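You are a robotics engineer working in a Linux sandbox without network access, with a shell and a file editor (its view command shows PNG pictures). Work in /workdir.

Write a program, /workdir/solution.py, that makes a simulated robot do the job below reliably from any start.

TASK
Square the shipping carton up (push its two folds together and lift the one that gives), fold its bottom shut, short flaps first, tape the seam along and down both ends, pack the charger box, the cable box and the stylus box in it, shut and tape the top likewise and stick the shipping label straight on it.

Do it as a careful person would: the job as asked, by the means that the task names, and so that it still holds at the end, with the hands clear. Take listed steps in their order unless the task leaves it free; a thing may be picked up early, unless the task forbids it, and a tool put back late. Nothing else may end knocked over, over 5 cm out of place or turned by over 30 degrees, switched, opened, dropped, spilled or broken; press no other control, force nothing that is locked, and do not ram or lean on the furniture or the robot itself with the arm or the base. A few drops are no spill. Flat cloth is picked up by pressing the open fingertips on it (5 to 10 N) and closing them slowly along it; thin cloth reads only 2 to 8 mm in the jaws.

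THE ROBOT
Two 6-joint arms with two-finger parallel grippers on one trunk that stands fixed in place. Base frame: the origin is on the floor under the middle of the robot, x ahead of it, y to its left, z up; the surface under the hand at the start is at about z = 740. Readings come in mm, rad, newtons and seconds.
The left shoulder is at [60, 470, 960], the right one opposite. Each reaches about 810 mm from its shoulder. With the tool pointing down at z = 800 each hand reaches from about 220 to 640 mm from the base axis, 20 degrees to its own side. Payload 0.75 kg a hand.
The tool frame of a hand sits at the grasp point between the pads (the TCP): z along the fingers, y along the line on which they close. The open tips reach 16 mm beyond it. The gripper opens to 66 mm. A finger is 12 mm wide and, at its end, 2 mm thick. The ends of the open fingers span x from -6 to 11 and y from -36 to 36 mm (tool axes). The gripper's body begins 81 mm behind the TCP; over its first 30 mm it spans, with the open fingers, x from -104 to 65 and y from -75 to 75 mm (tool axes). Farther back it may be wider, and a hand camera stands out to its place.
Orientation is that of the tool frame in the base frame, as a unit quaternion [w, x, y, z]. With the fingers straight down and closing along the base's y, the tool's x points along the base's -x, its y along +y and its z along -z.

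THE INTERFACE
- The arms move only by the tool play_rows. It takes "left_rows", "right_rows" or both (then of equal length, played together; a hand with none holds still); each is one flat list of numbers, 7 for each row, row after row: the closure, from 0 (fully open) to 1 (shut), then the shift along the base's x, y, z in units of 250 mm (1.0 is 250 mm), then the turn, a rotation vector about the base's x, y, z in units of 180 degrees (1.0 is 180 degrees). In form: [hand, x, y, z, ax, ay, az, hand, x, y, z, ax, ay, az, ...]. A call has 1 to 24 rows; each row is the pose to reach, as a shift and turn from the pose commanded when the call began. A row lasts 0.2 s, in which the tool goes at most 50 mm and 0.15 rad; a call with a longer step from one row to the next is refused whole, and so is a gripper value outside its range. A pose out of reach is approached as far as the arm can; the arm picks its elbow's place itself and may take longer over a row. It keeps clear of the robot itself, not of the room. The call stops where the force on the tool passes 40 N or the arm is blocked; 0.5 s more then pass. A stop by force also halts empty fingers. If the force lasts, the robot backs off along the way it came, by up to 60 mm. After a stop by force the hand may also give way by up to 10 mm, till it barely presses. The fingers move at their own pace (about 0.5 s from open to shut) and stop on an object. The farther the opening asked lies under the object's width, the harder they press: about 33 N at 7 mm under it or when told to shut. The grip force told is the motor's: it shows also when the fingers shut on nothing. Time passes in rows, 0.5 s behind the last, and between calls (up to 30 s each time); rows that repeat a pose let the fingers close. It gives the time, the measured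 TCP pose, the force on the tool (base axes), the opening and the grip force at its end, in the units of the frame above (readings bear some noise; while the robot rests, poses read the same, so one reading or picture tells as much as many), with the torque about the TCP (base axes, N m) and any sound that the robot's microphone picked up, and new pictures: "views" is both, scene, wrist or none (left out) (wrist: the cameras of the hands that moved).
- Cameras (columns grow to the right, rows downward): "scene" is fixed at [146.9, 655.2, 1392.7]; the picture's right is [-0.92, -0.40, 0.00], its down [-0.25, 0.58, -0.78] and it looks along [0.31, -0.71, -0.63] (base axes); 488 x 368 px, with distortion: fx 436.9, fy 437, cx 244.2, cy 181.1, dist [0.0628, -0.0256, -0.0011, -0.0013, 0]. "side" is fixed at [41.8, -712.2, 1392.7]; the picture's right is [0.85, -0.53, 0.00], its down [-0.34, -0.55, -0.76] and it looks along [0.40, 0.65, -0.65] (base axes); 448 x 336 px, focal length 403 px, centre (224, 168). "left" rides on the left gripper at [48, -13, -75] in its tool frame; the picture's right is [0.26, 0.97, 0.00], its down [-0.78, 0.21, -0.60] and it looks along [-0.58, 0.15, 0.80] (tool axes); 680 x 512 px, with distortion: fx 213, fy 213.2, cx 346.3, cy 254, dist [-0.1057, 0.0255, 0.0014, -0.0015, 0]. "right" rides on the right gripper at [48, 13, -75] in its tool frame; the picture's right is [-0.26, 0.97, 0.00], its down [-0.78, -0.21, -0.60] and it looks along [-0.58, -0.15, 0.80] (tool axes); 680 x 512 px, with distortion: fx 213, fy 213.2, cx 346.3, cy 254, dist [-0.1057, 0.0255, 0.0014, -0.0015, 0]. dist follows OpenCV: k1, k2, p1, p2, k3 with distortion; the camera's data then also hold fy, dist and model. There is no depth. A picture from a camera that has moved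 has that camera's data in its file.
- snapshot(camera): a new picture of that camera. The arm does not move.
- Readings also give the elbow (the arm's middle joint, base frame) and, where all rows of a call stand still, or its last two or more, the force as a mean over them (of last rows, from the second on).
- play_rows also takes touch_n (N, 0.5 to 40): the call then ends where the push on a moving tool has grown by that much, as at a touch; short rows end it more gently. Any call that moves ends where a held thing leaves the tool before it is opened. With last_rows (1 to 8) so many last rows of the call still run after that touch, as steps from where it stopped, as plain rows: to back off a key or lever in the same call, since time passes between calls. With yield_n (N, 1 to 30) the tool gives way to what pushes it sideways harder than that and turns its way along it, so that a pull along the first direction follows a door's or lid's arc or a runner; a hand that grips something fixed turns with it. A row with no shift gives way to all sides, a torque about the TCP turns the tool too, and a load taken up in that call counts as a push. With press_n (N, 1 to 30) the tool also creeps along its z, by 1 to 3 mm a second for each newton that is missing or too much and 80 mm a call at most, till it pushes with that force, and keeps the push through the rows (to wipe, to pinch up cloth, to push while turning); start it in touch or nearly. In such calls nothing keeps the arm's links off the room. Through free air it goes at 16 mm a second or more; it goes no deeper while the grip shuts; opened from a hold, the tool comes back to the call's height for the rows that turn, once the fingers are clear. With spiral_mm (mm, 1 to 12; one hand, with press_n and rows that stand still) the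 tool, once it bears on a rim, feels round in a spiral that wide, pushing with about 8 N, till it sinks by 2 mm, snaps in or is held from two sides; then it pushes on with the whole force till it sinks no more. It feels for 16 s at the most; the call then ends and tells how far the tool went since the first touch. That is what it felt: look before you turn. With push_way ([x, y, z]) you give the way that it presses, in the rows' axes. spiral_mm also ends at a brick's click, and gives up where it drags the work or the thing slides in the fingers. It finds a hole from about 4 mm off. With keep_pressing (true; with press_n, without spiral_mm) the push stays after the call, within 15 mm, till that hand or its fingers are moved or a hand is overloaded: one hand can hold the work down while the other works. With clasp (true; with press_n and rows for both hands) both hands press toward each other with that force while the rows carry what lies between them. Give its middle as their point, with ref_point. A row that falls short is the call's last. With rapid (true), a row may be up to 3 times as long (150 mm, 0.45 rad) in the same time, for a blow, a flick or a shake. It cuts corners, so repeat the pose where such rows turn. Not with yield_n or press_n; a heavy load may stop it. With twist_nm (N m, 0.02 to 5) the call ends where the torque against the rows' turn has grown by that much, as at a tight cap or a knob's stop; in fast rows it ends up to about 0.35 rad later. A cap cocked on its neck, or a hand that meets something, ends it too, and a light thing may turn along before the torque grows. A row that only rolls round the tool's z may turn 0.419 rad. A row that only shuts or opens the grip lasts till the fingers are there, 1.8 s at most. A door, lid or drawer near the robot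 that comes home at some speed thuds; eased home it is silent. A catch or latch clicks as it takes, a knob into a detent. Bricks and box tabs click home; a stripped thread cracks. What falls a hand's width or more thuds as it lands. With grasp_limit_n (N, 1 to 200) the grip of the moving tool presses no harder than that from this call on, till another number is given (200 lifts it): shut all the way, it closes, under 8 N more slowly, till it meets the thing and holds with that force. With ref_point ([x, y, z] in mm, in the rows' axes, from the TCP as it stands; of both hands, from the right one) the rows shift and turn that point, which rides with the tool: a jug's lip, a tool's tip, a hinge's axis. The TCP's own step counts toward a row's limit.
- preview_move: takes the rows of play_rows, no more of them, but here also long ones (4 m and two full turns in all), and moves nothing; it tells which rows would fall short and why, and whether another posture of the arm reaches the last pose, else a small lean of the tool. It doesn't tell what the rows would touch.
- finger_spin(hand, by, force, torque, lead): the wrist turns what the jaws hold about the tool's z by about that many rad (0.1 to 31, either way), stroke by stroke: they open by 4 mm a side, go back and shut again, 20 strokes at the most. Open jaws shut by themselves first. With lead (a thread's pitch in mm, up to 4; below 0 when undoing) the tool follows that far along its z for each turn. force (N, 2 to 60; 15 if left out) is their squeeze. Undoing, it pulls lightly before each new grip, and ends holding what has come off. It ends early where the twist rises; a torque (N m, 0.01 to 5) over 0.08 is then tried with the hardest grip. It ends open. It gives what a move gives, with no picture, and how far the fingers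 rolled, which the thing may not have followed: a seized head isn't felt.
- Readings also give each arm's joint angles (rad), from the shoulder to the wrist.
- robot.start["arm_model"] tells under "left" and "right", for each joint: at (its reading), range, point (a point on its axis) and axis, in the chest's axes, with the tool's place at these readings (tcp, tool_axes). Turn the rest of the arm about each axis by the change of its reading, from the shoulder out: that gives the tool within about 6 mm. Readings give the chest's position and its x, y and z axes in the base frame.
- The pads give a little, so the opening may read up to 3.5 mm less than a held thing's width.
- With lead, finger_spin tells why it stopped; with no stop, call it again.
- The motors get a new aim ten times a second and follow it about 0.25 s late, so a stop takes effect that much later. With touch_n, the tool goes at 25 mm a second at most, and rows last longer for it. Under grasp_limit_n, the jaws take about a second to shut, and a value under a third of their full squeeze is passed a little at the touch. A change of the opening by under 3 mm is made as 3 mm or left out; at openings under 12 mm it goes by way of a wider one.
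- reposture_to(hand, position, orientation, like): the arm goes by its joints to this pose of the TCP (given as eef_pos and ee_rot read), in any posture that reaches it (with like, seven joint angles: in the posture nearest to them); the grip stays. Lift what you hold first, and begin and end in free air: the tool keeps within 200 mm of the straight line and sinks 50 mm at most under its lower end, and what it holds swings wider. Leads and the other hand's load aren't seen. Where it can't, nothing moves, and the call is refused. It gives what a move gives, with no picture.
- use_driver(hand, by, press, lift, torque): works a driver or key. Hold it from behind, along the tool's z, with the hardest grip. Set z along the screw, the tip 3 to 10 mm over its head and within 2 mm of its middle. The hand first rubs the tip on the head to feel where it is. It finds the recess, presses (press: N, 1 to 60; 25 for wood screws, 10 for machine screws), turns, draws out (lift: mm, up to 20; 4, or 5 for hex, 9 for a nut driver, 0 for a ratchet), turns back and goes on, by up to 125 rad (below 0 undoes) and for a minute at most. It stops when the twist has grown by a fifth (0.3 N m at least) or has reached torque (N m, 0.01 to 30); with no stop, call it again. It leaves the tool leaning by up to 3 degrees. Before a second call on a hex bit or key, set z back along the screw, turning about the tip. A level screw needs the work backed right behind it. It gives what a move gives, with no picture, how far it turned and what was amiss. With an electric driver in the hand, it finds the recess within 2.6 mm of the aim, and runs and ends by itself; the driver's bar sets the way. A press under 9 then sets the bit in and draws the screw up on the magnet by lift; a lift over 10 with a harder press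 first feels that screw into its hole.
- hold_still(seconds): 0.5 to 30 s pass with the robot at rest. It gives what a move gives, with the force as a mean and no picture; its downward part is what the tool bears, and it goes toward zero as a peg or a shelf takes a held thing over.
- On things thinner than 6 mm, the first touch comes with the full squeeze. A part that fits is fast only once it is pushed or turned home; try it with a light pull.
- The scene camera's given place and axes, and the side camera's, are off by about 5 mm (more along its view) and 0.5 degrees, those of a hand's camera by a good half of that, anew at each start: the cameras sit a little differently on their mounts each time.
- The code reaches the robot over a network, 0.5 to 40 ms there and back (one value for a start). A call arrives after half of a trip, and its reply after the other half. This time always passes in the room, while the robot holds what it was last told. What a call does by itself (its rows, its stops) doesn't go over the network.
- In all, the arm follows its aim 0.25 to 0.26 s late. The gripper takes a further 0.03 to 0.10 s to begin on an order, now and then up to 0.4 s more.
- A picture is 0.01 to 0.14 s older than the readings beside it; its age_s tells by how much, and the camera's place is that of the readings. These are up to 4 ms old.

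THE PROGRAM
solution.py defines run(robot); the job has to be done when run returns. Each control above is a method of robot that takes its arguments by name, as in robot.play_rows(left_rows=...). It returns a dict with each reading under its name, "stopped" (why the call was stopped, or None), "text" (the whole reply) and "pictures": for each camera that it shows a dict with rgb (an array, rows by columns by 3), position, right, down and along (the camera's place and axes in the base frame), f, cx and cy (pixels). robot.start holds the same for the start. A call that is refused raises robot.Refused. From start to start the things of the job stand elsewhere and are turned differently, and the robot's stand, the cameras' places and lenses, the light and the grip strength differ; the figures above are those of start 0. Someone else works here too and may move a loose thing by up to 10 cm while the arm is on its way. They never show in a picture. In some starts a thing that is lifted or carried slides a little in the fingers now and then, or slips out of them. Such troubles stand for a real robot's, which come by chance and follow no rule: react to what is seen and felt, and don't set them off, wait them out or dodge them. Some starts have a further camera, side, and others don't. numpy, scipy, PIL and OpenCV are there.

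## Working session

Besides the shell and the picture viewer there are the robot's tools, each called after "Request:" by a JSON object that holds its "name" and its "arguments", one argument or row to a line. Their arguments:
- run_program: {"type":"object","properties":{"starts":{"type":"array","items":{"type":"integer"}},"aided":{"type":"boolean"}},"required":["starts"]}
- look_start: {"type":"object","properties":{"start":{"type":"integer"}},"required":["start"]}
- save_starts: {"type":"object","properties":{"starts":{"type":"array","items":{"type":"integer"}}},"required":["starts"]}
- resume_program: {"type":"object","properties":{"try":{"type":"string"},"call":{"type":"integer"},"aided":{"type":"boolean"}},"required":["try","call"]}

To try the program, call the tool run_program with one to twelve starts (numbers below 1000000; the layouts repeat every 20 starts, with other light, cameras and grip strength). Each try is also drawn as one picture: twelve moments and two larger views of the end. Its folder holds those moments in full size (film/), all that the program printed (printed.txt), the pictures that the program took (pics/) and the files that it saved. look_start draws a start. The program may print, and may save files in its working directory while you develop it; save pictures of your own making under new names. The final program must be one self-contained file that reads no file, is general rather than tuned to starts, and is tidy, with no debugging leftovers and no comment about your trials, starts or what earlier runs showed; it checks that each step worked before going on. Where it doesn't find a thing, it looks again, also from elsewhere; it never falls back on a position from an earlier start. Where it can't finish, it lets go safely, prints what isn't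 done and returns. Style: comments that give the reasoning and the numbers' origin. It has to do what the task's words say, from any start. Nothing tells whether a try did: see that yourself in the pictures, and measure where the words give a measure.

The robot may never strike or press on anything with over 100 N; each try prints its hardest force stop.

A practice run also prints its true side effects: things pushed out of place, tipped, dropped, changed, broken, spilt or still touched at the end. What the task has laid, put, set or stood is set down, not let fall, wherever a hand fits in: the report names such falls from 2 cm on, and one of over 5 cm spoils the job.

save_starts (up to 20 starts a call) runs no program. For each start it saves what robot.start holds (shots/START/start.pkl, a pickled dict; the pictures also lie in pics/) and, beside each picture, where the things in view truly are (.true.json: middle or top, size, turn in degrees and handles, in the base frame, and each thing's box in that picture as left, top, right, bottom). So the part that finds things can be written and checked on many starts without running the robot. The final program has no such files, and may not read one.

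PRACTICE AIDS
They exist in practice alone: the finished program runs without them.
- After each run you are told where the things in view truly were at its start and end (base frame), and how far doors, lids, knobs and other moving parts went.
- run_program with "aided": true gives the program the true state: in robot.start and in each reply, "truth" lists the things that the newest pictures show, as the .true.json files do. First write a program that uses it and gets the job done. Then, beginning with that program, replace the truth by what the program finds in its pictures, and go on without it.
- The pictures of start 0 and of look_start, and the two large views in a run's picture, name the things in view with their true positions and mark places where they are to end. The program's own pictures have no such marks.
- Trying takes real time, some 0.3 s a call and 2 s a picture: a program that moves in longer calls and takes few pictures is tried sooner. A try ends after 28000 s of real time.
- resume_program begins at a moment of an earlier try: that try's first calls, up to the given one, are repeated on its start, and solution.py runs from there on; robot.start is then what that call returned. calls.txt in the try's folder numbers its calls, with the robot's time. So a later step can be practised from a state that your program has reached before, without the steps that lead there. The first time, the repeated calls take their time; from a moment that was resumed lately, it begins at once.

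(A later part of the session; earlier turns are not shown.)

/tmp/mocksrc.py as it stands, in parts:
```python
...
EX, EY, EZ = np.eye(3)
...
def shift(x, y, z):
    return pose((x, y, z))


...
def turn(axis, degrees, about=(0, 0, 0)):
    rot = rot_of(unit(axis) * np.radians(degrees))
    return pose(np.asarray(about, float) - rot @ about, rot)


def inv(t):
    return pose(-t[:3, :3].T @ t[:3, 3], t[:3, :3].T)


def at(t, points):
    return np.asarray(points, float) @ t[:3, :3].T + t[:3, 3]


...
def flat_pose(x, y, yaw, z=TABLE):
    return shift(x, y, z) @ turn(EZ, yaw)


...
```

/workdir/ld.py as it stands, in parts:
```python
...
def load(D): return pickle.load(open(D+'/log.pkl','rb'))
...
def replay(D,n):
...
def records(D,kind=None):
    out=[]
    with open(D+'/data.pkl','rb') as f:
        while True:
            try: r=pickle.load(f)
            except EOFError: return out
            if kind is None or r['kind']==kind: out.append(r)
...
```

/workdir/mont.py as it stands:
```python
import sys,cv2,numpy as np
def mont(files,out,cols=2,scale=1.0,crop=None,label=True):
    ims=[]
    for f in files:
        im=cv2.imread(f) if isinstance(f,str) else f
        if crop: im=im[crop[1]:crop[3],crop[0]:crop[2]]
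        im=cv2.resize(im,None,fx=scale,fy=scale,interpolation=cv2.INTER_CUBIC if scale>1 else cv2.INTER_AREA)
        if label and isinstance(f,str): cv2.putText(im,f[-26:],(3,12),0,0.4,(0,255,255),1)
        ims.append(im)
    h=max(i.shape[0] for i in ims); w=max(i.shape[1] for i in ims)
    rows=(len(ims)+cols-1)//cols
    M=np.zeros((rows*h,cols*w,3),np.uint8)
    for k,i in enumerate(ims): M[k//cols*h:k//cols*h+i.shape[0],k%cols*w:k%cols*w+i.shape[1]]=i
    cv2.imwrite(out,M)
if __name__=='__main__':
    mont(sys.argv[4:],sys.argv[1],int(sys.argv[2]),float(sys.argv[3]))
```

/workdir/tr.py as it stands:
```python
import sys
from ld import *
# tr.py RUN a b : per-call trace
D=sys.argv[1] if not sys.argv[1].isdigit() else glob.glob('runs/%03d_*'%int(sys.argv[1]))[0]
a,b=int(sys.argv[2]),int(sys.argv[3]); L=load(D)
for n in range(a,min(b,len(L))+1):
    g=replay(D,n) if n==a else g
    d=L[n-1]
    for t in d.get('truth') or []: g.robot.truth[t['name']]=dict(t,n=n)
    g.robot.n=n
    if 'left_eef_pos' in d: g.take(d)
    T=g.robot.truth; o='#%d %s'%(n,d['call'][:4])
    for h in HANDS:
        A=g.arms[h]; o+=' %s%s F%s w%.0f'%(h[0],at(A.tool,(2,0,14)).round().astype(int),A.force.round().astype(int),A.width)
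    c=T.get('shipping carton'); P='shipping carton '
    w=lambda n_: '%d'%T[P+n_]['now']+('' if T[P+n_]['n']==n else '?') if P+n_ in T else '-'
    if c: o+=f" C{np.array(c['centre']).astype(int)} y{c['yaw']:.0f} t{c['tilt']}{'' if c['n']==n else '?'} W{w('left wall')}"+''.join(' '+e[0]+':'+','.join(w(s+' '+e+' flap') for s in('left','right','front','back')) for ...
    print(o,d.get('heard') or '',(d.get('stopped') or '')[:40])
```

Request:
{"name": "run_program", "arguments": {
  "starts": [4,5,10,15],
  "aided": true
}}

```text
start 4: the program ran to its end; ended at 572 s after 210 calls; force stops 0; side effects: ship carton right is still touched; picture: runs/089_start4/film.png
truly, at the start (base frame, mm): shipping carton middle [375.0, -175.0, 742.0], turned -90.0 degrees; charger box middle [357.0, 4.0, 758.0], turned -106.0 degrees; shipping carton inside top [330.0, -175.0, 818.0], turned -90.0 degrees; cable box middle [392.0, 135.0, 752.0], turned 107.0 degrees; stylus box middle [252.0, 113.0, 751.0], turned -85.0 degrees; shipping label middle [485.0, 95.0, 815.0], turned -90.0 degrees; shipping carton back wall middle [375.0, -325.0, 751.0], turned to 178.0 degrees (shut 90.0, open 0.0); shipping carton back top flap middle [464.0, -325.0, 751.0], turned to 0.0 degrees (shut 90.0, open 0.0); shipping carton right wall middle [375.0, -360.0, 744.0], turned to 2.0 degrees (shut 90.0, open 0.0); shipping carton right top flap middle [460.0, -360.0, 744.0], turned to -0.0 degrees (shut 90.0, open 0.0); label feeder middle [511.0, 95.0, 777.0], turned -90.0 degrees; shipping carton back bottom flap middle [286.0, -325.0, 751.0], turned to 0.0 degrees (shut 90.0, open 0.0); shipping carton front top flap middle [464.0, -175.0, 742.0], turned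 to 0.0 degrees (shut 90.0, open 0.0); shipping carton left wall middle [375.0, -140.0, 748.0], turned to 2.0 degrees (shut 90.0, open 0.0); shipping carton right bottom flap middle [290.0, -360.0, 744.0], turned to -0.0 degrees (shut 90.0, open 0.0); shipping carton left top flap middle [460.0, -140.0, 748.0], turned to 0.0 degrees (shut 90.0, open 0.0)
truly, at the end (base frame, mm): shipping carton middle [330.0, -528.0, 913.0], turned -129.0 degrees; charger box middle [321.0, 258.0, 758.0], turned 179.0 degrees; cable box middle [392.0, 135.0, 752.0], turned 107.0 degrees; stylus box middle [252.0, 113.0, 751.0], turned -85.0 degrees; shipping label middle [485.0, 95.0, 815.0], turned -90.0 degrees; shipping carton right wall middle [313.0, -474.0, 1060.0], turned to 67.7 degrees (shut 90.0, open 0.0); shipping carton back wall middle [318.0, -393.0, 985.0], turned to 112.3 degrees (shut 90.0, open 0.0); shipping carton right top flap middle [398.0, -472.0, 1068.0], turned to 0.0 degrees (shut 90.0, open 0.0); shipping carton right bottom flap middle [229.0, -477.0, 1051.0], turned to 0.0 degrees (shut 90.0, open 0.0); shipping carton back top flap middle [407.0, -391.0, 994.0], turned to 0.2 degrees (shut 90.0, open 0.0); shipping carton back bottom flap middle [230.0, -396.0, 977.0], turned to 0.0 degrees (shut 90.0, open 0.0); shipping carton front top flap middle [418.0, -525.0, 922.0], turned to 0.8 degrees (shut 90.0, open 0.0); shipping carton front bottom flap middle [241.0, -530.0, 904.0], turned to 0.7 degrees (shut 90.0, open 0.0); shipping carton left wall middle [334.0, -447.0, 839.0], turned to 67.7 degrees (shut 90.0, open 0.0); shipping carton left top flap middle [419.0, -445.0, 848.0], turned to 1.4 degrees (shut 90.0, open 0.0); shipping carton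 left bottom flap middle [250.0, -450.0, 831.0], turned to 0.3 degrees (shut 90.0, open 0.0)
truly, parts that move: shipping carton back wall turns from 90 (shut) to 0 (open) degrees: 178 at the start, 45 to 178 on the way, 112.3 at the end; shipping carton back top flap turns from 90 (shut) to 0 (open) degrees: 0 at the start, 0 to 0.2 on the way, 0.2 at the end; shipping carton right wall turns from 90 (shut) to 0 (open) degrees: 2 at the start, 2 to 135 on the way, 67.7 at the end; shipping carton right top flap turns from 90 (shut) to 0 (open) degrees: -0 at the start, -0 to -0 on the way, 0 at the end; shipping carton back bottom flap turns from 90 (shut) to 0 (open) degrees: 0 at the start, 0 to 0 on the way, 0 at the end; shipping carton front top flap turns from 90 (shut) to 0 (open) degrees: 0 at the start, 0 to 0.8 on the way, 0.8 at the end; shipping carton left wall turns from 90 (shut) to 0 (open) degrees: 2 at the start, 2 to 135 on the way, 67.7 at the end; shipping carton right bottom flap turns from 90 (shut) to 0 (open) degrees: -0 at the start, -0 to -0 on the way, 0 at the end
GAVE UP at squaring the carton

start 5: the program ran to its end; ended at 1574 s after 891 calls; force stops 0; side effects: none; picture: runs/089_start5/film.png
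truly, at the start (base frame, mm): shipping carton middle [434.0, -181.0, 742.0], turned -67.0 degrees; charger box middle [431.0, 33.0, 758.0], turned 176.0 degrees; shipping carton inside top [393.0, -198.0, 818.0], turned -67.0 degrees; cable box middle [444.0, 169.0, 752.0], turned 11.0 degrees; stylus box middle [314.0, 58.0, 751.0], turned -107.0 degrees; shipping label middle [597.0, 64.0, 815.0], turned -62.0 degrees; shipping carton left wall middle [420.0, -148.0, 748.0], turned to 2.0 degrees (shut 90.0, open 0.0); shipping carton left bottom flap middle [342.0, -181.0, 748.0], turned to 0.0 degrees (shut 90.0, open 0.0); shipping carton front bottom flap middle [352.0, -215.0, 742.0], turned to 0.0 degrees (shut 90.0, open 0.0); shipping carton left top flap middle [499.0, -115.0, 748.0], turned to 0.0 degrees (shut 90.0, open 0.0); shipping carton back bottom flap middle [410.0, -353.0, 751.0], turned to 0.0 degrees (shut 90.0, open 0.0); label feeder middle [620.0, 77.0, 777.0], turned -62.0 degrees; shipping carton back wall middle [492.0, -319.0, 751.0], turned to 178.0 degrees (shut 90.0, open 0.0); shipping carton front top flap middle [516.0, -146.0, 742.0], turned to 0.0 degrees (shut 90.0, open 0.0); shipping carton back top flap middle [574.0, -284.0, 751.0], turned to 0.0 degrees (shut 90.0, open 0.0); red tape gun middle [422.0, -557.0, 769.0], turned 7.0 degrees
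truly, at the end (base frame, mm): shipping carton middle [293.0, -92.0, 866.0], turned -66.0 degrees; charger box middle [358.0, 265.0, 758.0], turned -179.0 degrees; shipping carton inside top [363.0, -61.0, 911.0], turned -66.0 degrees; cable box middle [444.0, 169.0, 752.0], turned 11.0 degrees; stylus box middle [353.0, 345.0, 751.0], turned 2.0 degrees; shipping label middle [597.0, 64.0, 815.0], turned -62.0 degrees; shipping carton right bottom flap middle [395.0, -131.0, 912.0], turned to 91.1 degrees (shut 90.0, open 0.0); shipping carton right wall middle [409.0, -166.0, 866.0], turned to 87.5 degrees (shut 90.0, open 0.0); shipping carton front bottom flap middle [328.0, -77.0, 916.0], turned to 90.4 degrees (shut 90.0, open 0.0); shipping carton back bottom flap middle [401.0, -52.0, 917.0], turned to 90.0 degrees (shut 90.0, open 0.0); shipping carton right top flap middle [409.0, -166.0, 781.0], turned to 1.3 degrees (shut 90.0, open 0.0); red tape gun middle [433.0, -558.0, 769.0], turned 7.0 degrees; shipping carton left wall middle [320.0, 39.0, 866.0], turned to 87.5 degrees (shut 90.0, open 0.0); shipping carton left bottom flap middle [333.0, 3.0, 909.0], turned to 95.9 degrees (shut 90.0, open 0.0); shipping carton back wall middle [436.0, -36.0, 866.0], turned to 92.5 degrees (shut 90.0, open 0.0); shipping carton front top flap middle [298.0, -90.0, 778.0], turned to 7.7 degrees (shut 90.0, open 0.0)
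truly, parts that move: shipping carton left wall turns from 90 (shut) to 0 (open) degrees: 2 at the start, 2 to 135 on the way, 87.5 at the end; shipping carton left bottom flap turns from 90 (shut) to 0 (open) degrees: 0 at the start, 0 to 158.8 on the way, 95.9 at the end; shipping carton front bottom flap turns from 90 (shut) to 0 (open) degrees: 0 at the start, -1.4 to 90.5 on the way, 90.4 at the end; shipping carton left top flap turns from 90 (shut) to 0 (open) degrees: 0 at the start, 0 to 0 on the way, 0 at the end; shipping carton back bottom flap turns from 90 (shut) to 0 (open) degrees: 0 at the start, -1.8 to 90.4 on the way, 90 at the end; shipping carton back wall turns from 90 (shut) to 0 (open) degrees: 178 at the start, 45 to 178 on the way, 92.5 at the end; shipping carton front top flap turns from 90 (shut) to 0 (open) degrees: 0 at the start, 0 to 18.3 on the way, 7.7 at the end; shipping carton back top flap turns from 90 (shut) to 0 (open) degrees: 0 at the start, -3 to 9.7 on the way, -0 at the end
GAVE UP at turning it over

start 10: the program ran to its end; ended at 844 s after 618 calls; force stops 1, the hardest at 40 N; side effects: none; picture: runs/089_start10/film.png
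truly, at the start (base frame, mm): shipping carton middle [421.0, -165.0, 742.0], turned -53.0 degrees; charger box middle [355.0, 132.0, 758.0], turned 119.0 degrees; shipping carton inside top [385.0, -191.0, 818.0], turned -53.0 degrees; cable box middle [607.0, -70.0, 752.0], turned -26.0 degrees; stylus box middle [340.0, 28.0, 751.0], turned -165.0 degrees; shipping label middle [562.0, 55.0, 815.0], turned -85.0 degrees; shipping carton front bottom flap middle [350.0, -217.0, 742.0], turned to 0.0 degrees (shut 90.0, open 0.0); shipping carton left bottom flap middle [332.0, -187.0, 748.0], turned to 0.0 degrees (shut 90.0, open 0.0); shipping carton left wall middle [400.0, -136.0, 748.0], turned to 2.0 degrees (shut 90.0, open 0.0); shipping carton back bottom flap middle [439.0, -338.0, 751.0], turned to 0.0 degrees (shut 90.0, open 0.0); shipping carton back wall middle [510.0, -285.0, 751.0], turned to 178.0 degrees (shut 90.0, open 0.0); shipping carton left top flap middle [468.0, -86.0, 748.0], turned to 0.0 degrees (shut 90.0, open 0.0); shipping carton front top flap middle [492.0, -112.0, 742.0], turned to 0.0 degrees (shut 90.0, open 0.0); shipping carton back top flap middle [582.0, -232.0, 751.0], turned to 0.0 degrees (shut 90.0, open 0.0); label feeder middle [587.0, 57.0, 777.0], turned -85.0 degrees; leaflet middle [782.0, -228.0, 873.0], turned -91.0 degrees
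truly, at the end (base frame, mm): shipping carton middle [399.0, -220.0, 742.0], turned -63.0 degrees; charger box middle [355.0, 132.0, 758.0], turned 119.0 degrees; shipping carton inside top [359.0, -241.0, 818.0], turned -63.0 degrees; cable box middle [435.0, 200.0, 752.0], turned 0.0 degrees; stylus box middle [368.0, 262.0, 751.0], turned -180.0 degrees; shipping label middle [562.0, 55.0, 815.0], turned -85.0 degrees; shipping carton back bottom flap middle [388.0, -394.0, 751.0], turned to 0.1 degrees (shut 90.0, open 0.0); shipping carton front bottom flap middle [320.0, -261.0, 742.0], turned to 0.1 degrees (shut 90.0, open 0.0); shipping carton left bottom flap middle [307.0, -228.0, 748.0], turned to 0.3 degrees (shut 90.0, open 0.0); shipping carton back wall middle [467.0, -354.0, 751.0], turned to 178.0 degrees (shut 90.0, open 0.0); shipping carton left wall middle [383.0, -189.0, 748.0], turned to 2.0 degrees (shut 90.0, open 0.0); shipping carton back top flap middle [546.0, -314.0, 751.0], turned to 0.1 degrees (shut 90.0, open 0.0)
truly, parts that move: shipping carton front bottom flap turns from 90 (shut) to 0 (open) degrees: 0 at the start, 0 to 0.4 on the way, 0.1 at the end; shipping carton left bottom flap turns from 90 (shut) to 0 (open) degrees: 0 at the start, -0.1 to 0.3 on the way, 0.3 at the end; shipping carton left wall turns from 90 (shut) to 0 (open) degrees: 2 at the start, 2 to 4.9 on the way, 2 at the end; shipping carton back bottom flap turns from 90 (shut) to 0 (open) degrees: 0 at the start, 0 to 0.1 on the way, 0.1 at the end; shipping carton back wall turns from 90 (shut) to 0 (open) degrees: 178 at the start, 175.1 to 178 on the way, 178 at the end; shipping carton left top flap turns from 90 (shut) to 0 (open) degrees: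 0 at the start, 0 to 0.3 on the way, 0.3 at the end; shipping carton front top flap turns from 90 (shut) to 0 (open) degrees: 0 at the start, 0 to 0.1 on the way, 0 at the end; shipping carton back top flap turns from 90 (shut) to 0 (open) degrees: 0 at the start, 0 to 0.1 on the way, 0.1 at the end
GAVE UP at squaring the carton

start 15: the program ran to its end; ended at 594 s after 217 calls; force stops 0; side effects: none; picture: runs/089_start15/film.png
truly, at the start (base frame, mm): shipping carton middle [395.0, -259.0, 742.0], turned -108.0 degrees; charger box middle [386.0, -58.0, 758.0], turned -7.0 degrees; shipping carton inside top [353.0, -245.0, 818.0], turned -108.0 degrees; cable box middle [320.0, 160.0, 752.0], turned -34.0 degrees; stylus box middle [220.0, 25.0, 751.0], turned -88.0 degrees; shipping label middle [435.0, 45.0, 815.0], turned -90.0 degrees; label feeder middle [461.0, 45.0, 777.0], turned -90.0 degrees; shipping carton back wall middle [349.0, -401.0, 751.0], turned to 178.0 degrees (shut 90.0, open 0.0); shipping carton back top flap middle [433.0, -429.0, 751.0], turned to 0.0 degrees (shut 90.0, open 0.0); shipping carton right wall middle [338.0, -435.0, 744.0], turned to 2.0 degrees (shut 90.0, open 0.0); shipping carton left wall middle [406.0, -225.0, 748.0], turned to 2.0 degrees (shut 90.0, open 0.0); shipping carton back bottom flap middle [264.0, -373.0, 751.0], turned to 0.0 degrees (shut 90.0, open 0.0); shipping carton front top flap middle [480.0, -286.0, 742.0], turned to 0.0 degrees (shut 90.0, open 0.0); shipping carton right top flap middle [418.0, -461.0, 744.0], turned to -0.0 degrees (shut 90.0, open 0.0); shipping carton left top flap middle [487.0, -252.0, 748.0], turned to 0.0 degrees (shut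 90.0, open 0.0); shipping carton left bottom flap middle [326.0, -199.0, 748.0], turned to 0.0 degrees (shut 90.0, open 0.0)
truly, at the end (base frame, mm): shipping carton middle [451.0, -426.0, 851.0], turned 115.0 degrees; charger box middle [402.0, 200.0, 758.0], turned 0.0 degrees; shipping carton inside top [379.0, -378.0, 833.0], turned 115.0 degrees; cable box middle [320.0, 160.0, 752.0], turned -34.0 degrees; stylus box middle [291.0, 258.0, 751.0], turned -174.0 degrees; shipping label middle [435.0, 45.0, 815.0], turned -90.0 degrees; shipping carton right bottom flap middle [330.0, -369.0, 959.0], turned to 0.1 degrees (shut 90.0, open 0.0); shipping carton right wall middle [407.0, -333.0, 959.0], turned to 76.2 degrees (shut 90.0, open 0.0); shipping carton right top flap middle [484.0, -297.0, 959.0], turned to 0.1 degrees (shut 90.0, open 0.0); shipping carton back bottom flap middle [305.0, -325.0, 850.0], turned to 0.0 degrees (shut 90.0, open 0.0); shipping carton front bottom flap middle [370.0, -463.0, 851.0], turned to 1.0 degrees (shut 90.0, open 0.0); shipping carton back wall middle [386.0, -287.0, 850.0], turned to 103.8 degrees (shut 90.0, open 0.0); shipping carton back top flap middle [466.0, -250.0, 850.0], turned to 0.0 degrees (shut 90.0, open 0.0); shipping carton front top flap middle [531.0, -389.0, 851.0], turned to 0.3 degrees (shut 90.0, open 0.0); shipping carton left bottom flap middle [352.0, -416.0, 742.0], turned to 1.1 degrees (shut 90.0, open 0.0); shipping carton left wall middle [429.0, -381.0, 742.0], turned to 76.2 degrees (shut 90.0, open 0.0)
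truly, parts that move: shipping carton back wall turns from 90 (shut) to 0 (open) degrees: 178 at the start, 45.8 to 178 on the way, 103.8 at the end; shipping carton back top flap turns from 90 (shut) to 0 (open) degrees: 0 at the start, 0 to 0 on the way, 0 at the end; shipping carton right wall turns from 90 (shut) to 0 (open) degrees: 2 at the start, 2 to 134.2 on the way, 76.2 at the end; shipping carton left wall turns from 90 (shut) to 0 (open) degrees: 2 at the start, 2 to 134.2 on the way, 76.2 at the end; shipping carton back bottom flap turns from 90 (shut) to 0 (open) degrees: 0 at the start, 0 to 0 on the way, 0 at the end; shipping carton front top flap turns from 90 (shut) to 0 (open) degrees: 0 at the start, 0 to 0.3 on the way, 0.3 at the end; shipping carton right top flap turns from 90 (shut) to 0 (open) degrees: -0 at the start, -0 to 0.1 on the way, 0.1 at the end; shipping carton left top flap turns from 90 (shut) to 0 (open) degrees: 0 at the start, 0 to 0.4 on the way, 0.4 at the end
GAVE UP at squaring the carton
```

```bash
cd /workdir; for s in 4 15; do ./oo runs/089_start$s | sed -n '/== 1/,$p' | grep -v "sight_box\|carry\|find_box\|flat \[\|^Trouble" | cut -c1-140 | sed -n '2,16p'; done
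```

```text
#97 sight_flat err 2 3 0.4
#107 sight_flat err 1 4 0.1
#117 sight_flat err 2 3 -0.1
   ready [  -0.3 -202.4    8.1]
#125  l[401 -51 752] e[ 0 -3  5] F[-6  8  8] w0 r[ 339 -424  778] e[-1  0  0] F[ 8  0 -9] w66 C [ 382 -175  742] y-101 t0 wall 2,2 b:0,0,0,0
   pushed [  -0.6 -179.     7. ] up -0.5 apart 372.0 inward 22
#130  l[415 -50 751] e[16  9  5] F[-3 20 16] w0 r[ 344 -401  776] e[ -3 -14  -6] F[ -7 -23  -8] w66 C [ 390 -172  742] y-103 t0 wall 2,2 b:0
   lifted [   1.9 -164.3   64.8] apart 364.8 inward 15
#132 23 l[418 -49 751] e[19 10  5] F[-5 18 12] w0 r[ 348 -390  836] e[ 1 -5 -1] F[-2 -6 -8] w66 C [ 393 -171  742] y-103 t0 wall 24,24 b:0,0
#133 90 l[417 -48 751] e[18  9  5] F[8 7 3] w0 r[ 378 -269  930] e[ 7 -9  5] F[-10 -19  14] w66 C [ 392 -183  743] y-102 t1 wall 93,93 b:0,0
  #134 SLID shipping carton [392.0, -183.0, 743.0] -102.0 -> [388.0, -204.0, 745.0] -102.0 since 133
#134 down l[417 -48 751] e[18  9  5] F[8 4 4] w0 r[ 380 -262  924] e[ 8 -4  8] F[  0 -10  15] w65 C [ 388 -204  745] y-102 t2 wall 106,106 b
#135 free l[405 -24 769] e[-1  1 -3] F[  9 -11  -9] w0 r[ 377 -257  924] e[5 1 7] F[ 1 -2 11] w65 C [ 385 -203  742] y-101 t1 wall 106,106 b
  #139 SLID shipping carton [385.0, -203.0, 742.0] -101.0 -> [385.0, -178.0, 742.0] -100.0 since 138
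#140 134 l[ 311  386 1141] e[ 0  2 28] F[ 6 -3  4] w0 r[ 394 -155  879] e[2 0 2] F[-6 -7  4] w66 C [ 385 -178  742] y-100 t0 wall 135,135 b:
#108 sight_flat err -5 -0 -0.2
  #114 SLID shipping carton [395.0, -259.0, 742.0] -108.0 -> [376.0, -252.0, 742.0] -101.0 since 113
#119 sight_flat err -5 -1 0.1
   ready [  -0.5 -202.3    9.7]
#132  l[ 389 -130  751] e[ 2 -2  4] F[-4  8  7] w0 r[ 326 -504  779] e[-1  0  1] F[  8  -3 -10] w66 C [ 376 -252  742] y-101 t0 wall 2,2 b:0
   pushed [   5.2 -174.8   14.6] up -0.5 apart 369.1 inward 27
#138  l[ 404 -129  751] e[18 10  4] F[-7 23 12] w0 r[ 337 -477  784] e[  2 -16   0] F[  3 -25  -6] w66 C [ 387 -246  742] y-102 t0 wall 3,3 
   lifted [   1.7 -160.8   67.5] apart 363.4 inward 20
#140 23 l[ 407 -127  751] e[21 11  4] F[-2 16  9] w0 r[ 336 -466  839] e[ 1 -7  1] F[-1 -7 -8] w66 C [ 388 -245  742] y-103 t0 wall 24,24 b:
#141 90 l[ 404 -128  751] e[18  9  4] F[14 -4 -4] w0 r[ 362 -350  930] e[ 4 -9  5] F[-14 -15  14] w66 C [ 385 -252  743] y-103 t1 wall 90,90
#142 down l[ 404 -127  751] e[18 10  4] F[11  3  0] w0 r[ 366 -347  929] e[ 7 -9 12] F[ -4 -19  27] w65 C [ 386 -258  743] y-102 t1 wall 94,
#143 free l[ 391 -105  772] e[-1 -1 -1] F[ 12 -18  -8] w0 r[ 365 -337  928] e[ 7  1 11] F[ 2  0 17] w64 C [ 385 -258  743] y-101 t1 wall 98,
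#147 134 l[ 308  382 1110] e[-2  3 -2] F[ 6 -2  2] w0 r[ 381 -236  880] e[ 3 -2  3] F[-8 -6  4] w66 C [ 379 -254  742] y-101 t0 wall 134,134
#160 TROUBLE Failed('the carton is not found') work_at:2386 square:2344 g:2537 sight_carton:1324
#160  l[ 335   28 1100] e[0 0 0] F[  9 -11   2] w0 r[ 334 -543 1101] e[-1  0  0] F[-8  8 -7] w66 C [ 333 -534  841] y-99 t48 wall 61,61 b:0?
```

```bash
cd /workdir && python3 tr.py runs/089_start4 140 146 | cut -c1-118; python3 tr.py runs/089_start15 147 150 | cut -c1-118;  python3 tr.py runs/088_start4 155 158 | cut -c1-118
```

```text
#140 play l[ 310  387 1127] F[ 6 -3  4] w0 r[ 393 -149  866] F[-6 -7  4] w66 C[ 385 -178  742] y-100 t0 W135 b:0?,0,0,
#141 play l[ 310  387 1127] F[ 6 -3  2] w0 r[ 350 -347  941] F[-2  2 -8] w66 C[ 360 -273  753] y-100 t6 W88 b:0?,0,0,0
#142 play l[ 354   68 1083] F[-8  9 -5] w0 r[ 351 -347  943] F[ 1  1 -7] w66 C[ 359 -284  754] y-100 t6 W91 b:0?,0,0,0
#143 play l[ 355   67 1083] F[-7  8 -3] w0 r[ 353 -418 1053] F[ 0  2 -8] w66 C[ 349 -411  813] y-99 t40 W69 b:0?,0,0,0
#144 snap l[ 355   67 1083] F[-7  8 -3] w0 r[ 353 -418 1053] F[ 0  2 -8] w66 C[ 349 -411  813] y-99 t40 W69 b:0?,0,0,0
#145 snap l[ 355   67 1083] F[-7  8 -3] w0 r[ 353 -418 1053] F[ 0  2 -8] w66 C[ 349 -411  813] y-99 t41 W68 b:0?,0,0,0
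#146 snap l[ 355   67 1083] F[-7  8 -3] w0 r[ 353 -418 1053] F[ 0  2 -8] w66 C[ 349 -411  813] y-99 t41 W68 b:0?,0,0,0
#147 play l[ 308  382 1096] F[ 6 -2  2] w0 r[ 381 -230  867] F[-8 -6  4] w66 C[ 379 -254  742] y-101 t0 W134 b:0?,0,1,
#148 play l[ 307  382 1096] F[ 5 -1  1] w0 r[ 338 -428  943] F[ 0  1 -9] w66 C[ 351 -365  755] y-100 t7 W92 b:0?,0,1,0
#149 play l[ 341  -16 1053] F[-9 12 -5] w0 r[ 338 -429  945] F[ 3  0 -8] w66 C[ 351 -371  756] y-100 t7 W93 b:0?,0,1,0
#150 play l[ 341  -18 1053] F[-7 10 -3] w0 r[ 339 -498 1055] F[ 1  0 -7] w66 C[ 341 -489  814] y-99 t41 W68 b:0?,0,1,0
#155 play l[429  83 871] F[ 6 -6 -6] w0 r[ 392 -148  866] F[-6 -4  3] w66 C[ 386 -178  742] y-101 t0 W135 b:0,0,0?,0 t
#156 play l[429  84 872] F[ 4 -3 -5] w0 r[ 352 -350  942] F[-1  2 -9] w66 C[ 385 -181  742] y-101 t0 W81 b:0,0,0?,0 t:
#157 play l[506  59 986] F[ 2  0 -6] w0 r[ 353 -351  942] F[ 0  2 -7] w66 C[ 385 -181  742] y-101 t0 W81 b:0,0,0?,0 t:
#158 repo l[522  71 987] F[ 0  2 -2] w0 r[ 353 -351  943] F[ 0  2 -7] w66 C[ 385 -181  742] y-101 t0 W81 b:0?,0,0?,0 t
```

```bash
cd /workdir && cat > /tmp/t3.py <<'E'
import sys; sys.path.insert(0,'/workdir')
from ld import *
np.set_printoptions(precision=1)
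def show(D,ns):
    L=load(D); Dr=None
    for n in ns:
        g=replay(D,n); T=g.robot.truth; c=T['shipping carton']
        if Dr is None:
            r=[r for r in records(D,'sight_flat') if r['n']<n][-1]; t=r['truth']['shipping carton']; F=flat_pose(*t['centre'][:2],t['yaw'])@turn(EZ,90)@shift(0,-74,0); Dr=1
        P=lambda k:(at(inv(F),T['shipping carton'+k]['centre'])[1:] if T['shipping carton'+k]['n']==n else None)
        A,B=g.arms['right'],g.arms['left']; tips=[at(inv(F)@A.tool,(2,s*A.width/2,16)) for s in(1,-1)]; tip=min(tips,key=lambda p:p[2])
        print(D[5:],n,'front',P(''),'right',P(' right wall'),'back',P(' back wall'),'left',P(' left wall'),'W',T['shipping carton right wall']['now'],'tip',tip,'L',at(inv(F)@B.tool,(2,0,16)))
show('runs/089_start4',(125,130,132,133,134,135,140,141))
show('runs/089_start15',(141,142,143,147))
show('runs/088_start5',(190,191,192,193))
E
python3 /tmp/t3.py | cut -c5-; grep -h "^#... \(23\|90\|down\|free\|134\) " runs/089_start5/out.txt | cut -c1-135
```

```text
start4 125 front [74.  2.] right [-111.5    4. ] back [-75.8  11. ] left [108.7   8. ] W 2.0 tip [   3.1 -200.2    8.1] L [  1.  190.   -0.5]
start4 130 front [78.5  2. ] right [-106.4    4. ] back [-71.3  11. ] left [113.4   9. ] W 2.0 tip [   2.9 -176.9    7. ] L [ 14.7 194.3  -0.9]
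start4 132 front [80.  2.] right [-99.6  33. ] back [-56.4  67. ] left [122.  36.] W 24.0 tip [   5.4 -162.2   64.8] L [ 16.9 196.   -0.8]
start4 133 front [68.1  3. ] right [-39.2  79. ] back [ 77.3 157. ] left [184.7  81. ] W 93.9 tip [ 12.8 -28.8 154.5] L [ 16.4 196.   -0.9]
start4 134 front [46.7  5. ] right [-45.5  77. ] back [ 85.5 154. ] left [177.5  83. ] W 106.9 tip [ 12.5 -20.8 149.1] L [ 16.4 196.1  -0.9]
start4 135 front [47.1  2. ] right [-42.7  77. ] back [ 89.5 150. ] left [180.3  76. ] W 106.5 tip [  9.4 -16.2 149.1] L [ -1.1 217.   17.2]
start4 140 front [71.6  2. ] right [13.8 58. ] back [177.5 112. ] left [236.4  56. ] W 135.0 tip [  6.1  72.7 110.6] L [-177.4  612.   385.2]
start4 141 front [-26.4  13. ] right [-133.1  101. ] back [-16.4 166. ] left [89.3 78. ] W 88.0 tip [   1.8 -122.1  175.9] L [-177.8  612.1  385. ]
start15 141 front [75.7  3. ] right [-35.9  79. ] back [ 75.7 156. ] left [187.5  81. ] W 90.4 tip [  3.4 -34.2 154.5] L [  9.1 191.7  -1.5]
start15 142 front [70.  3.] right [-37.3  79. ] back [ 80.2 156. ] left [186.7  81. ] W 94.7 tip [  7.4 -30.  153.7] L [  9.9 192.9  -1.4]
start15 143 front [69.8  3. ] right [-31.4  79. ] back [ 91.6 155. ] left [193.  79.] W 98.0 tip [  4.3 -19.1 153.5] L [ -7.4 211.6  19.7]
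start15 147 front [72.6  2. ] right [13.6 59. ] back [177.5 113. ] left [236.6  56. ] W 134.1 tip [  0.4  67.6 112.1] L [-187.8  683.5  353.9]
start5 190 front [70.6  5. ] right None back [-66.2  71. ] left [112.4  44. ] W 2.0 tip [  -5.6 -183.1   66.5] L [  6.5 174.8   1.1]
start5 191 front [66.3  7. ] right None back [ 63.1 160. ] left [176.3  89. ] W 2.0 tip [ -1.  -53.3 156.6] L [ 11.  175.3   1.5]
start5 192 front [148.3   2. ] right None back [28.7 96. ] left [199.1  50. ] W 2.0 tip [ -1.8 -36.6 157.5] L [  3.8 326.5 128.2]
start5 193 front [148.3   2. ] right None back [28.7 96. ] left [199.1  50. ] W 2.0 tip [  1.1  62.6 109.3] L [  3.8 328.3 128.1]
#186 23 l[397 -49 751] e[ 2 -1  5] F[-10  18  14] w0 r[ 523 -378  846] e[ 13 -31   7] F[ 22 -17  -1] w66 C [ 433 -154  762] y-68 t10 wa
#198 23 l[397 -48 751] e[2 0 5] F[-7 11 10] w0 r[ 515 -358  837] e[ 3 -7 -1] F[-2 -2 -7] w66 C [ 432 -154  766] y-69 t13 wall 2,2? b:0,
#208 23 l[396 -50 751] e[ 2 -2  5] F[-11  18  13] w0 r[ 520 -372  841] e[  8 -21   3] F[  0 -10  -4] w66 C [ 432 -158  742] y-69 t0 wal
#209 90 l[396 -48 751] e[ 1 -1  4] F[2 1 2] w0 r[ 478 -259  932] e[ 11 -20   7] F[ 19 -11   5] w66 C [ 433 -158  743] y-68 t1 wall 88,2
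#210 down l[395 -48 751] e[ 1 -1  4] F[ 4 -2  0] w0 r[ 470 -244  921] e[ 4 -8  4] F[ 4 -4  9] w66 C [ 449 -202  748] y-69 t3 wall 116,2
#211 free l[382 -16 770] e[-1  1 -3] F[ 7 -8 -8] w0 r[ 467 -239  919] e[ 1 -3  2] F[4 0 6] w66 C [ 448 -202  742] y-68 t0 wall 115,2? b
#214 134 l[ 310  368 1112] e[-1  1 -2] F[ 6 -3  2] w0 r[ 432 -140  882] e[ 5 -2  5] F[-7 -7  6] w66 C [ 433 -155  742] y-68 t0 wall 135
#278 down l e[ 0  1 -2] F[ 6 -3  2] r e[3 1 2] F[2 3 8] C [ 395 -211  868] [ 1  0 11] skew -2 [[-2, 55, -1, 138], [0, 0, 1, 0]] mf1
#293 down l e[-2  1 -2] F[ 6 -4  2] r e[ 1 -1  3] F[ -9 -10   3] C [ 396 -221  866] [ 0  0 11] skew -2 [[-1, 142, -1, 91], [1, 0, 1, 0]
```

```bash
cd /workdir && for s in 10 5; do grep -h -A1 "ready\|pushed \[\|lifted\|^site\|TROUBLE" runs/089_start$s/out.txt | grep -v "^--\|share\|approach" | sed 's/ b:.*//; s/ w0//; s/ w6[56]//; s/  */ /g' | cut -c1-128 | head -$((s==10?20:18)); done
```

```text
site [ 385. -212.] flat [ 474. -225.1] 36.51751461923891 place [ 474. -225.1] 36.51751461923891 14.211124651567957
 carry left stylus box (0, 1) 0 merits 15 15 [380. 260.]
 ready [ -0.2 -202.8 8.5]
#143 l[362 -63 752] e[ 1 -3 6] F[-3 7 11] r[ 585 -368 778] e[ 0 -1 0] F[19 1 -5] C [ 421 -165 742] y-53 t0 wall 2,2?
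 pushed [ -1.6 -191.2 13.7] up -0.5 apart 370.6 inward 12
#146 l[366 -70 752] e[-1 -3 6] F[-11 16 16] r[ 577 -359 783] e[ 9 -14 2] F[31 -6 -5] C [ 425 -170 742] y-54 t0 wall 3,2?
 lifted [ -2.4 -185. 71.1] apart 370.4 inward 10
#149 23 l[366 -71 752] e[ 0 -3 6] F[-10 14 13] r[ 574 -357 842] e[ 10 -18 6] F[31 -6 -2] C [ 424 -170 758] y-55 t9 wall 4,2?
 ready [ -0.4 -200.7 3.6]
#154 l[362 -62 752] e[ 1 -2 6] F[ 4 -6 -6] r[ 584 -367 774] e[-1 1 -3] F[19 1 -6] C [ 424 -168 742] y-54 t0 wall 2,2?
 pushed [ -4.7 -192.8 13.7] up -2.5 apart 370.8 inward 17
#158 l[367 -71 752] e[ 0 -4 6] F[-12 18 16] r[ 575 -362 783] e[ 10 -21 3] F[31 -8 -6] C [ 424 -172 744] y-55 t1 wall 2,2?
 lifted [ -5.4 -187. 71.8] apart 371.3 inward 15
#161 23 l[367 -72 752] e[ 0 -4 6] F[-11 16 15] r[ 573 -360 843] e[ 12 -25 6] F[30 -9 -1] C [ 423 -172 761] y-55 t10 wall 2,2?
 ready [ 0.3 -204.4 14.1]
#166 l[362 -63 752] e[ 1 -3 6] F[ 4 -8 -7] r[ 586 -369 784] e[ 2 -2 4] F[24 0 -6] C [ 424 -170 742] y-54 t0 wall 2,2?
 pushed [ 0.9 -146.6 22.5] up 1.5 apart 325.5 inward 42
#175 l[367 -71 752] e[ 0 -3 6] F[-6 11 12] r[ 553 -323 792] e[ 2 -2 4] F[23 3 -5] C [ 425 -172 742] y-54 t0 wall 2,2?
#176 TROUBLE Failed('the fold does not give') work_at:2386 square:2343 open_up:1657
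#176 l[363 -64 752] e[ 2 -5 6] F[ 6 -11 -8] r[ 586 -370 793] e[ 1 -3 4] F[-26 -1 3] C [ 425 -172 742] y-54 t0 wall 2,2?
site [ 385. -212.] flat [ 461.4 -257. ] 21.980537342632275 place [ 460. -230.] 21.980537342632275 8.661697510095308
 carry left stylus box (0, -1) 0 merits 15 15 [360. 260.]
 ready [ 0.7 -202.2 9.3]
#177 l[393 -43 751] e[ 2 -4 4] F[-6 7 10] r[ 529 -393 779] e[1 0 1] F[13 0 -6] C [ 431 -151 742] y-68 t0 wall 2,2?
 pushed [ -1.6 -191.7 15.4] up -0.5 apart 371.5 inward 22
#182 l[397 -49 751] e[ 2 -1 5] F[-11 18 13] r[ 523 -383 785] e[ 9 -26 2] F[ 22 -15 -5] C [ 434 -157 744] y-68 t1 wall 2,2?
 lifted [ 0.6 -184. 74.9] apart 371.1 inward 25
#186 23 l[397 -49 751] e[ 2 -1 5] F[-10 18 14] r[ 523 -378 846] e[ 13 -31 7] F[ 22 -17 -1] C [ 433 -154 762] y-68 t10 wall 2,2?
 ready [ -0.2 -202.1 6.6]
#190 l[393 -41 751] e[ 2 -2 5] F[ 8 -10 -6] r[ 528 -393 776] e[0 0 0] F[12 0 -7] C [ 430 -148 742] y-68 t0 wall 2,2?
 pushed [ -1.5 -189.6 13.7] up -2.5 apart 370.2 inward 27
#196 l[397 -48 751] e[2 0 5] F[-10 17 13] r[ 522 -381 783] e[ 10 -28 1] F[ 22 -15 -6] C [ 433 -155 744] y-68 t1 wall 2,2?
 lifted [ -0.1 -162.1 65.5] apart 348.1 inward 20
#198 23 l[397 -48 751] e[2 0 5] F[-7 11 10] r[ 515 -358 837] e[ 3 -7 -1] F[-2 -2 -7] C [ 432 -154 766] y-69 t13 wall 2,2?
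 ready [ -0.6 -202.4 10.3]
#200 l[392 -41 751] e[ 1 -3 5] F[ 8 -10 -6] r[ 528 -393 780] e[ 0 -1 0] F[ 9 0 -6] C [ 429 -149 742] y-68 t0 wall 2,2?
 pushed [ -1.4 -191.1 19.5] up 1.5 apart 370.5 inward 27
#206 l[396 -50 751] e[ 2 -2 5] F[-11 19 14] r[ 523 -382 789] e[ 10 -29 3] F[ 22 -15 -4] C [ 432 -158 742] y-69 t0 wall 5,2?
```

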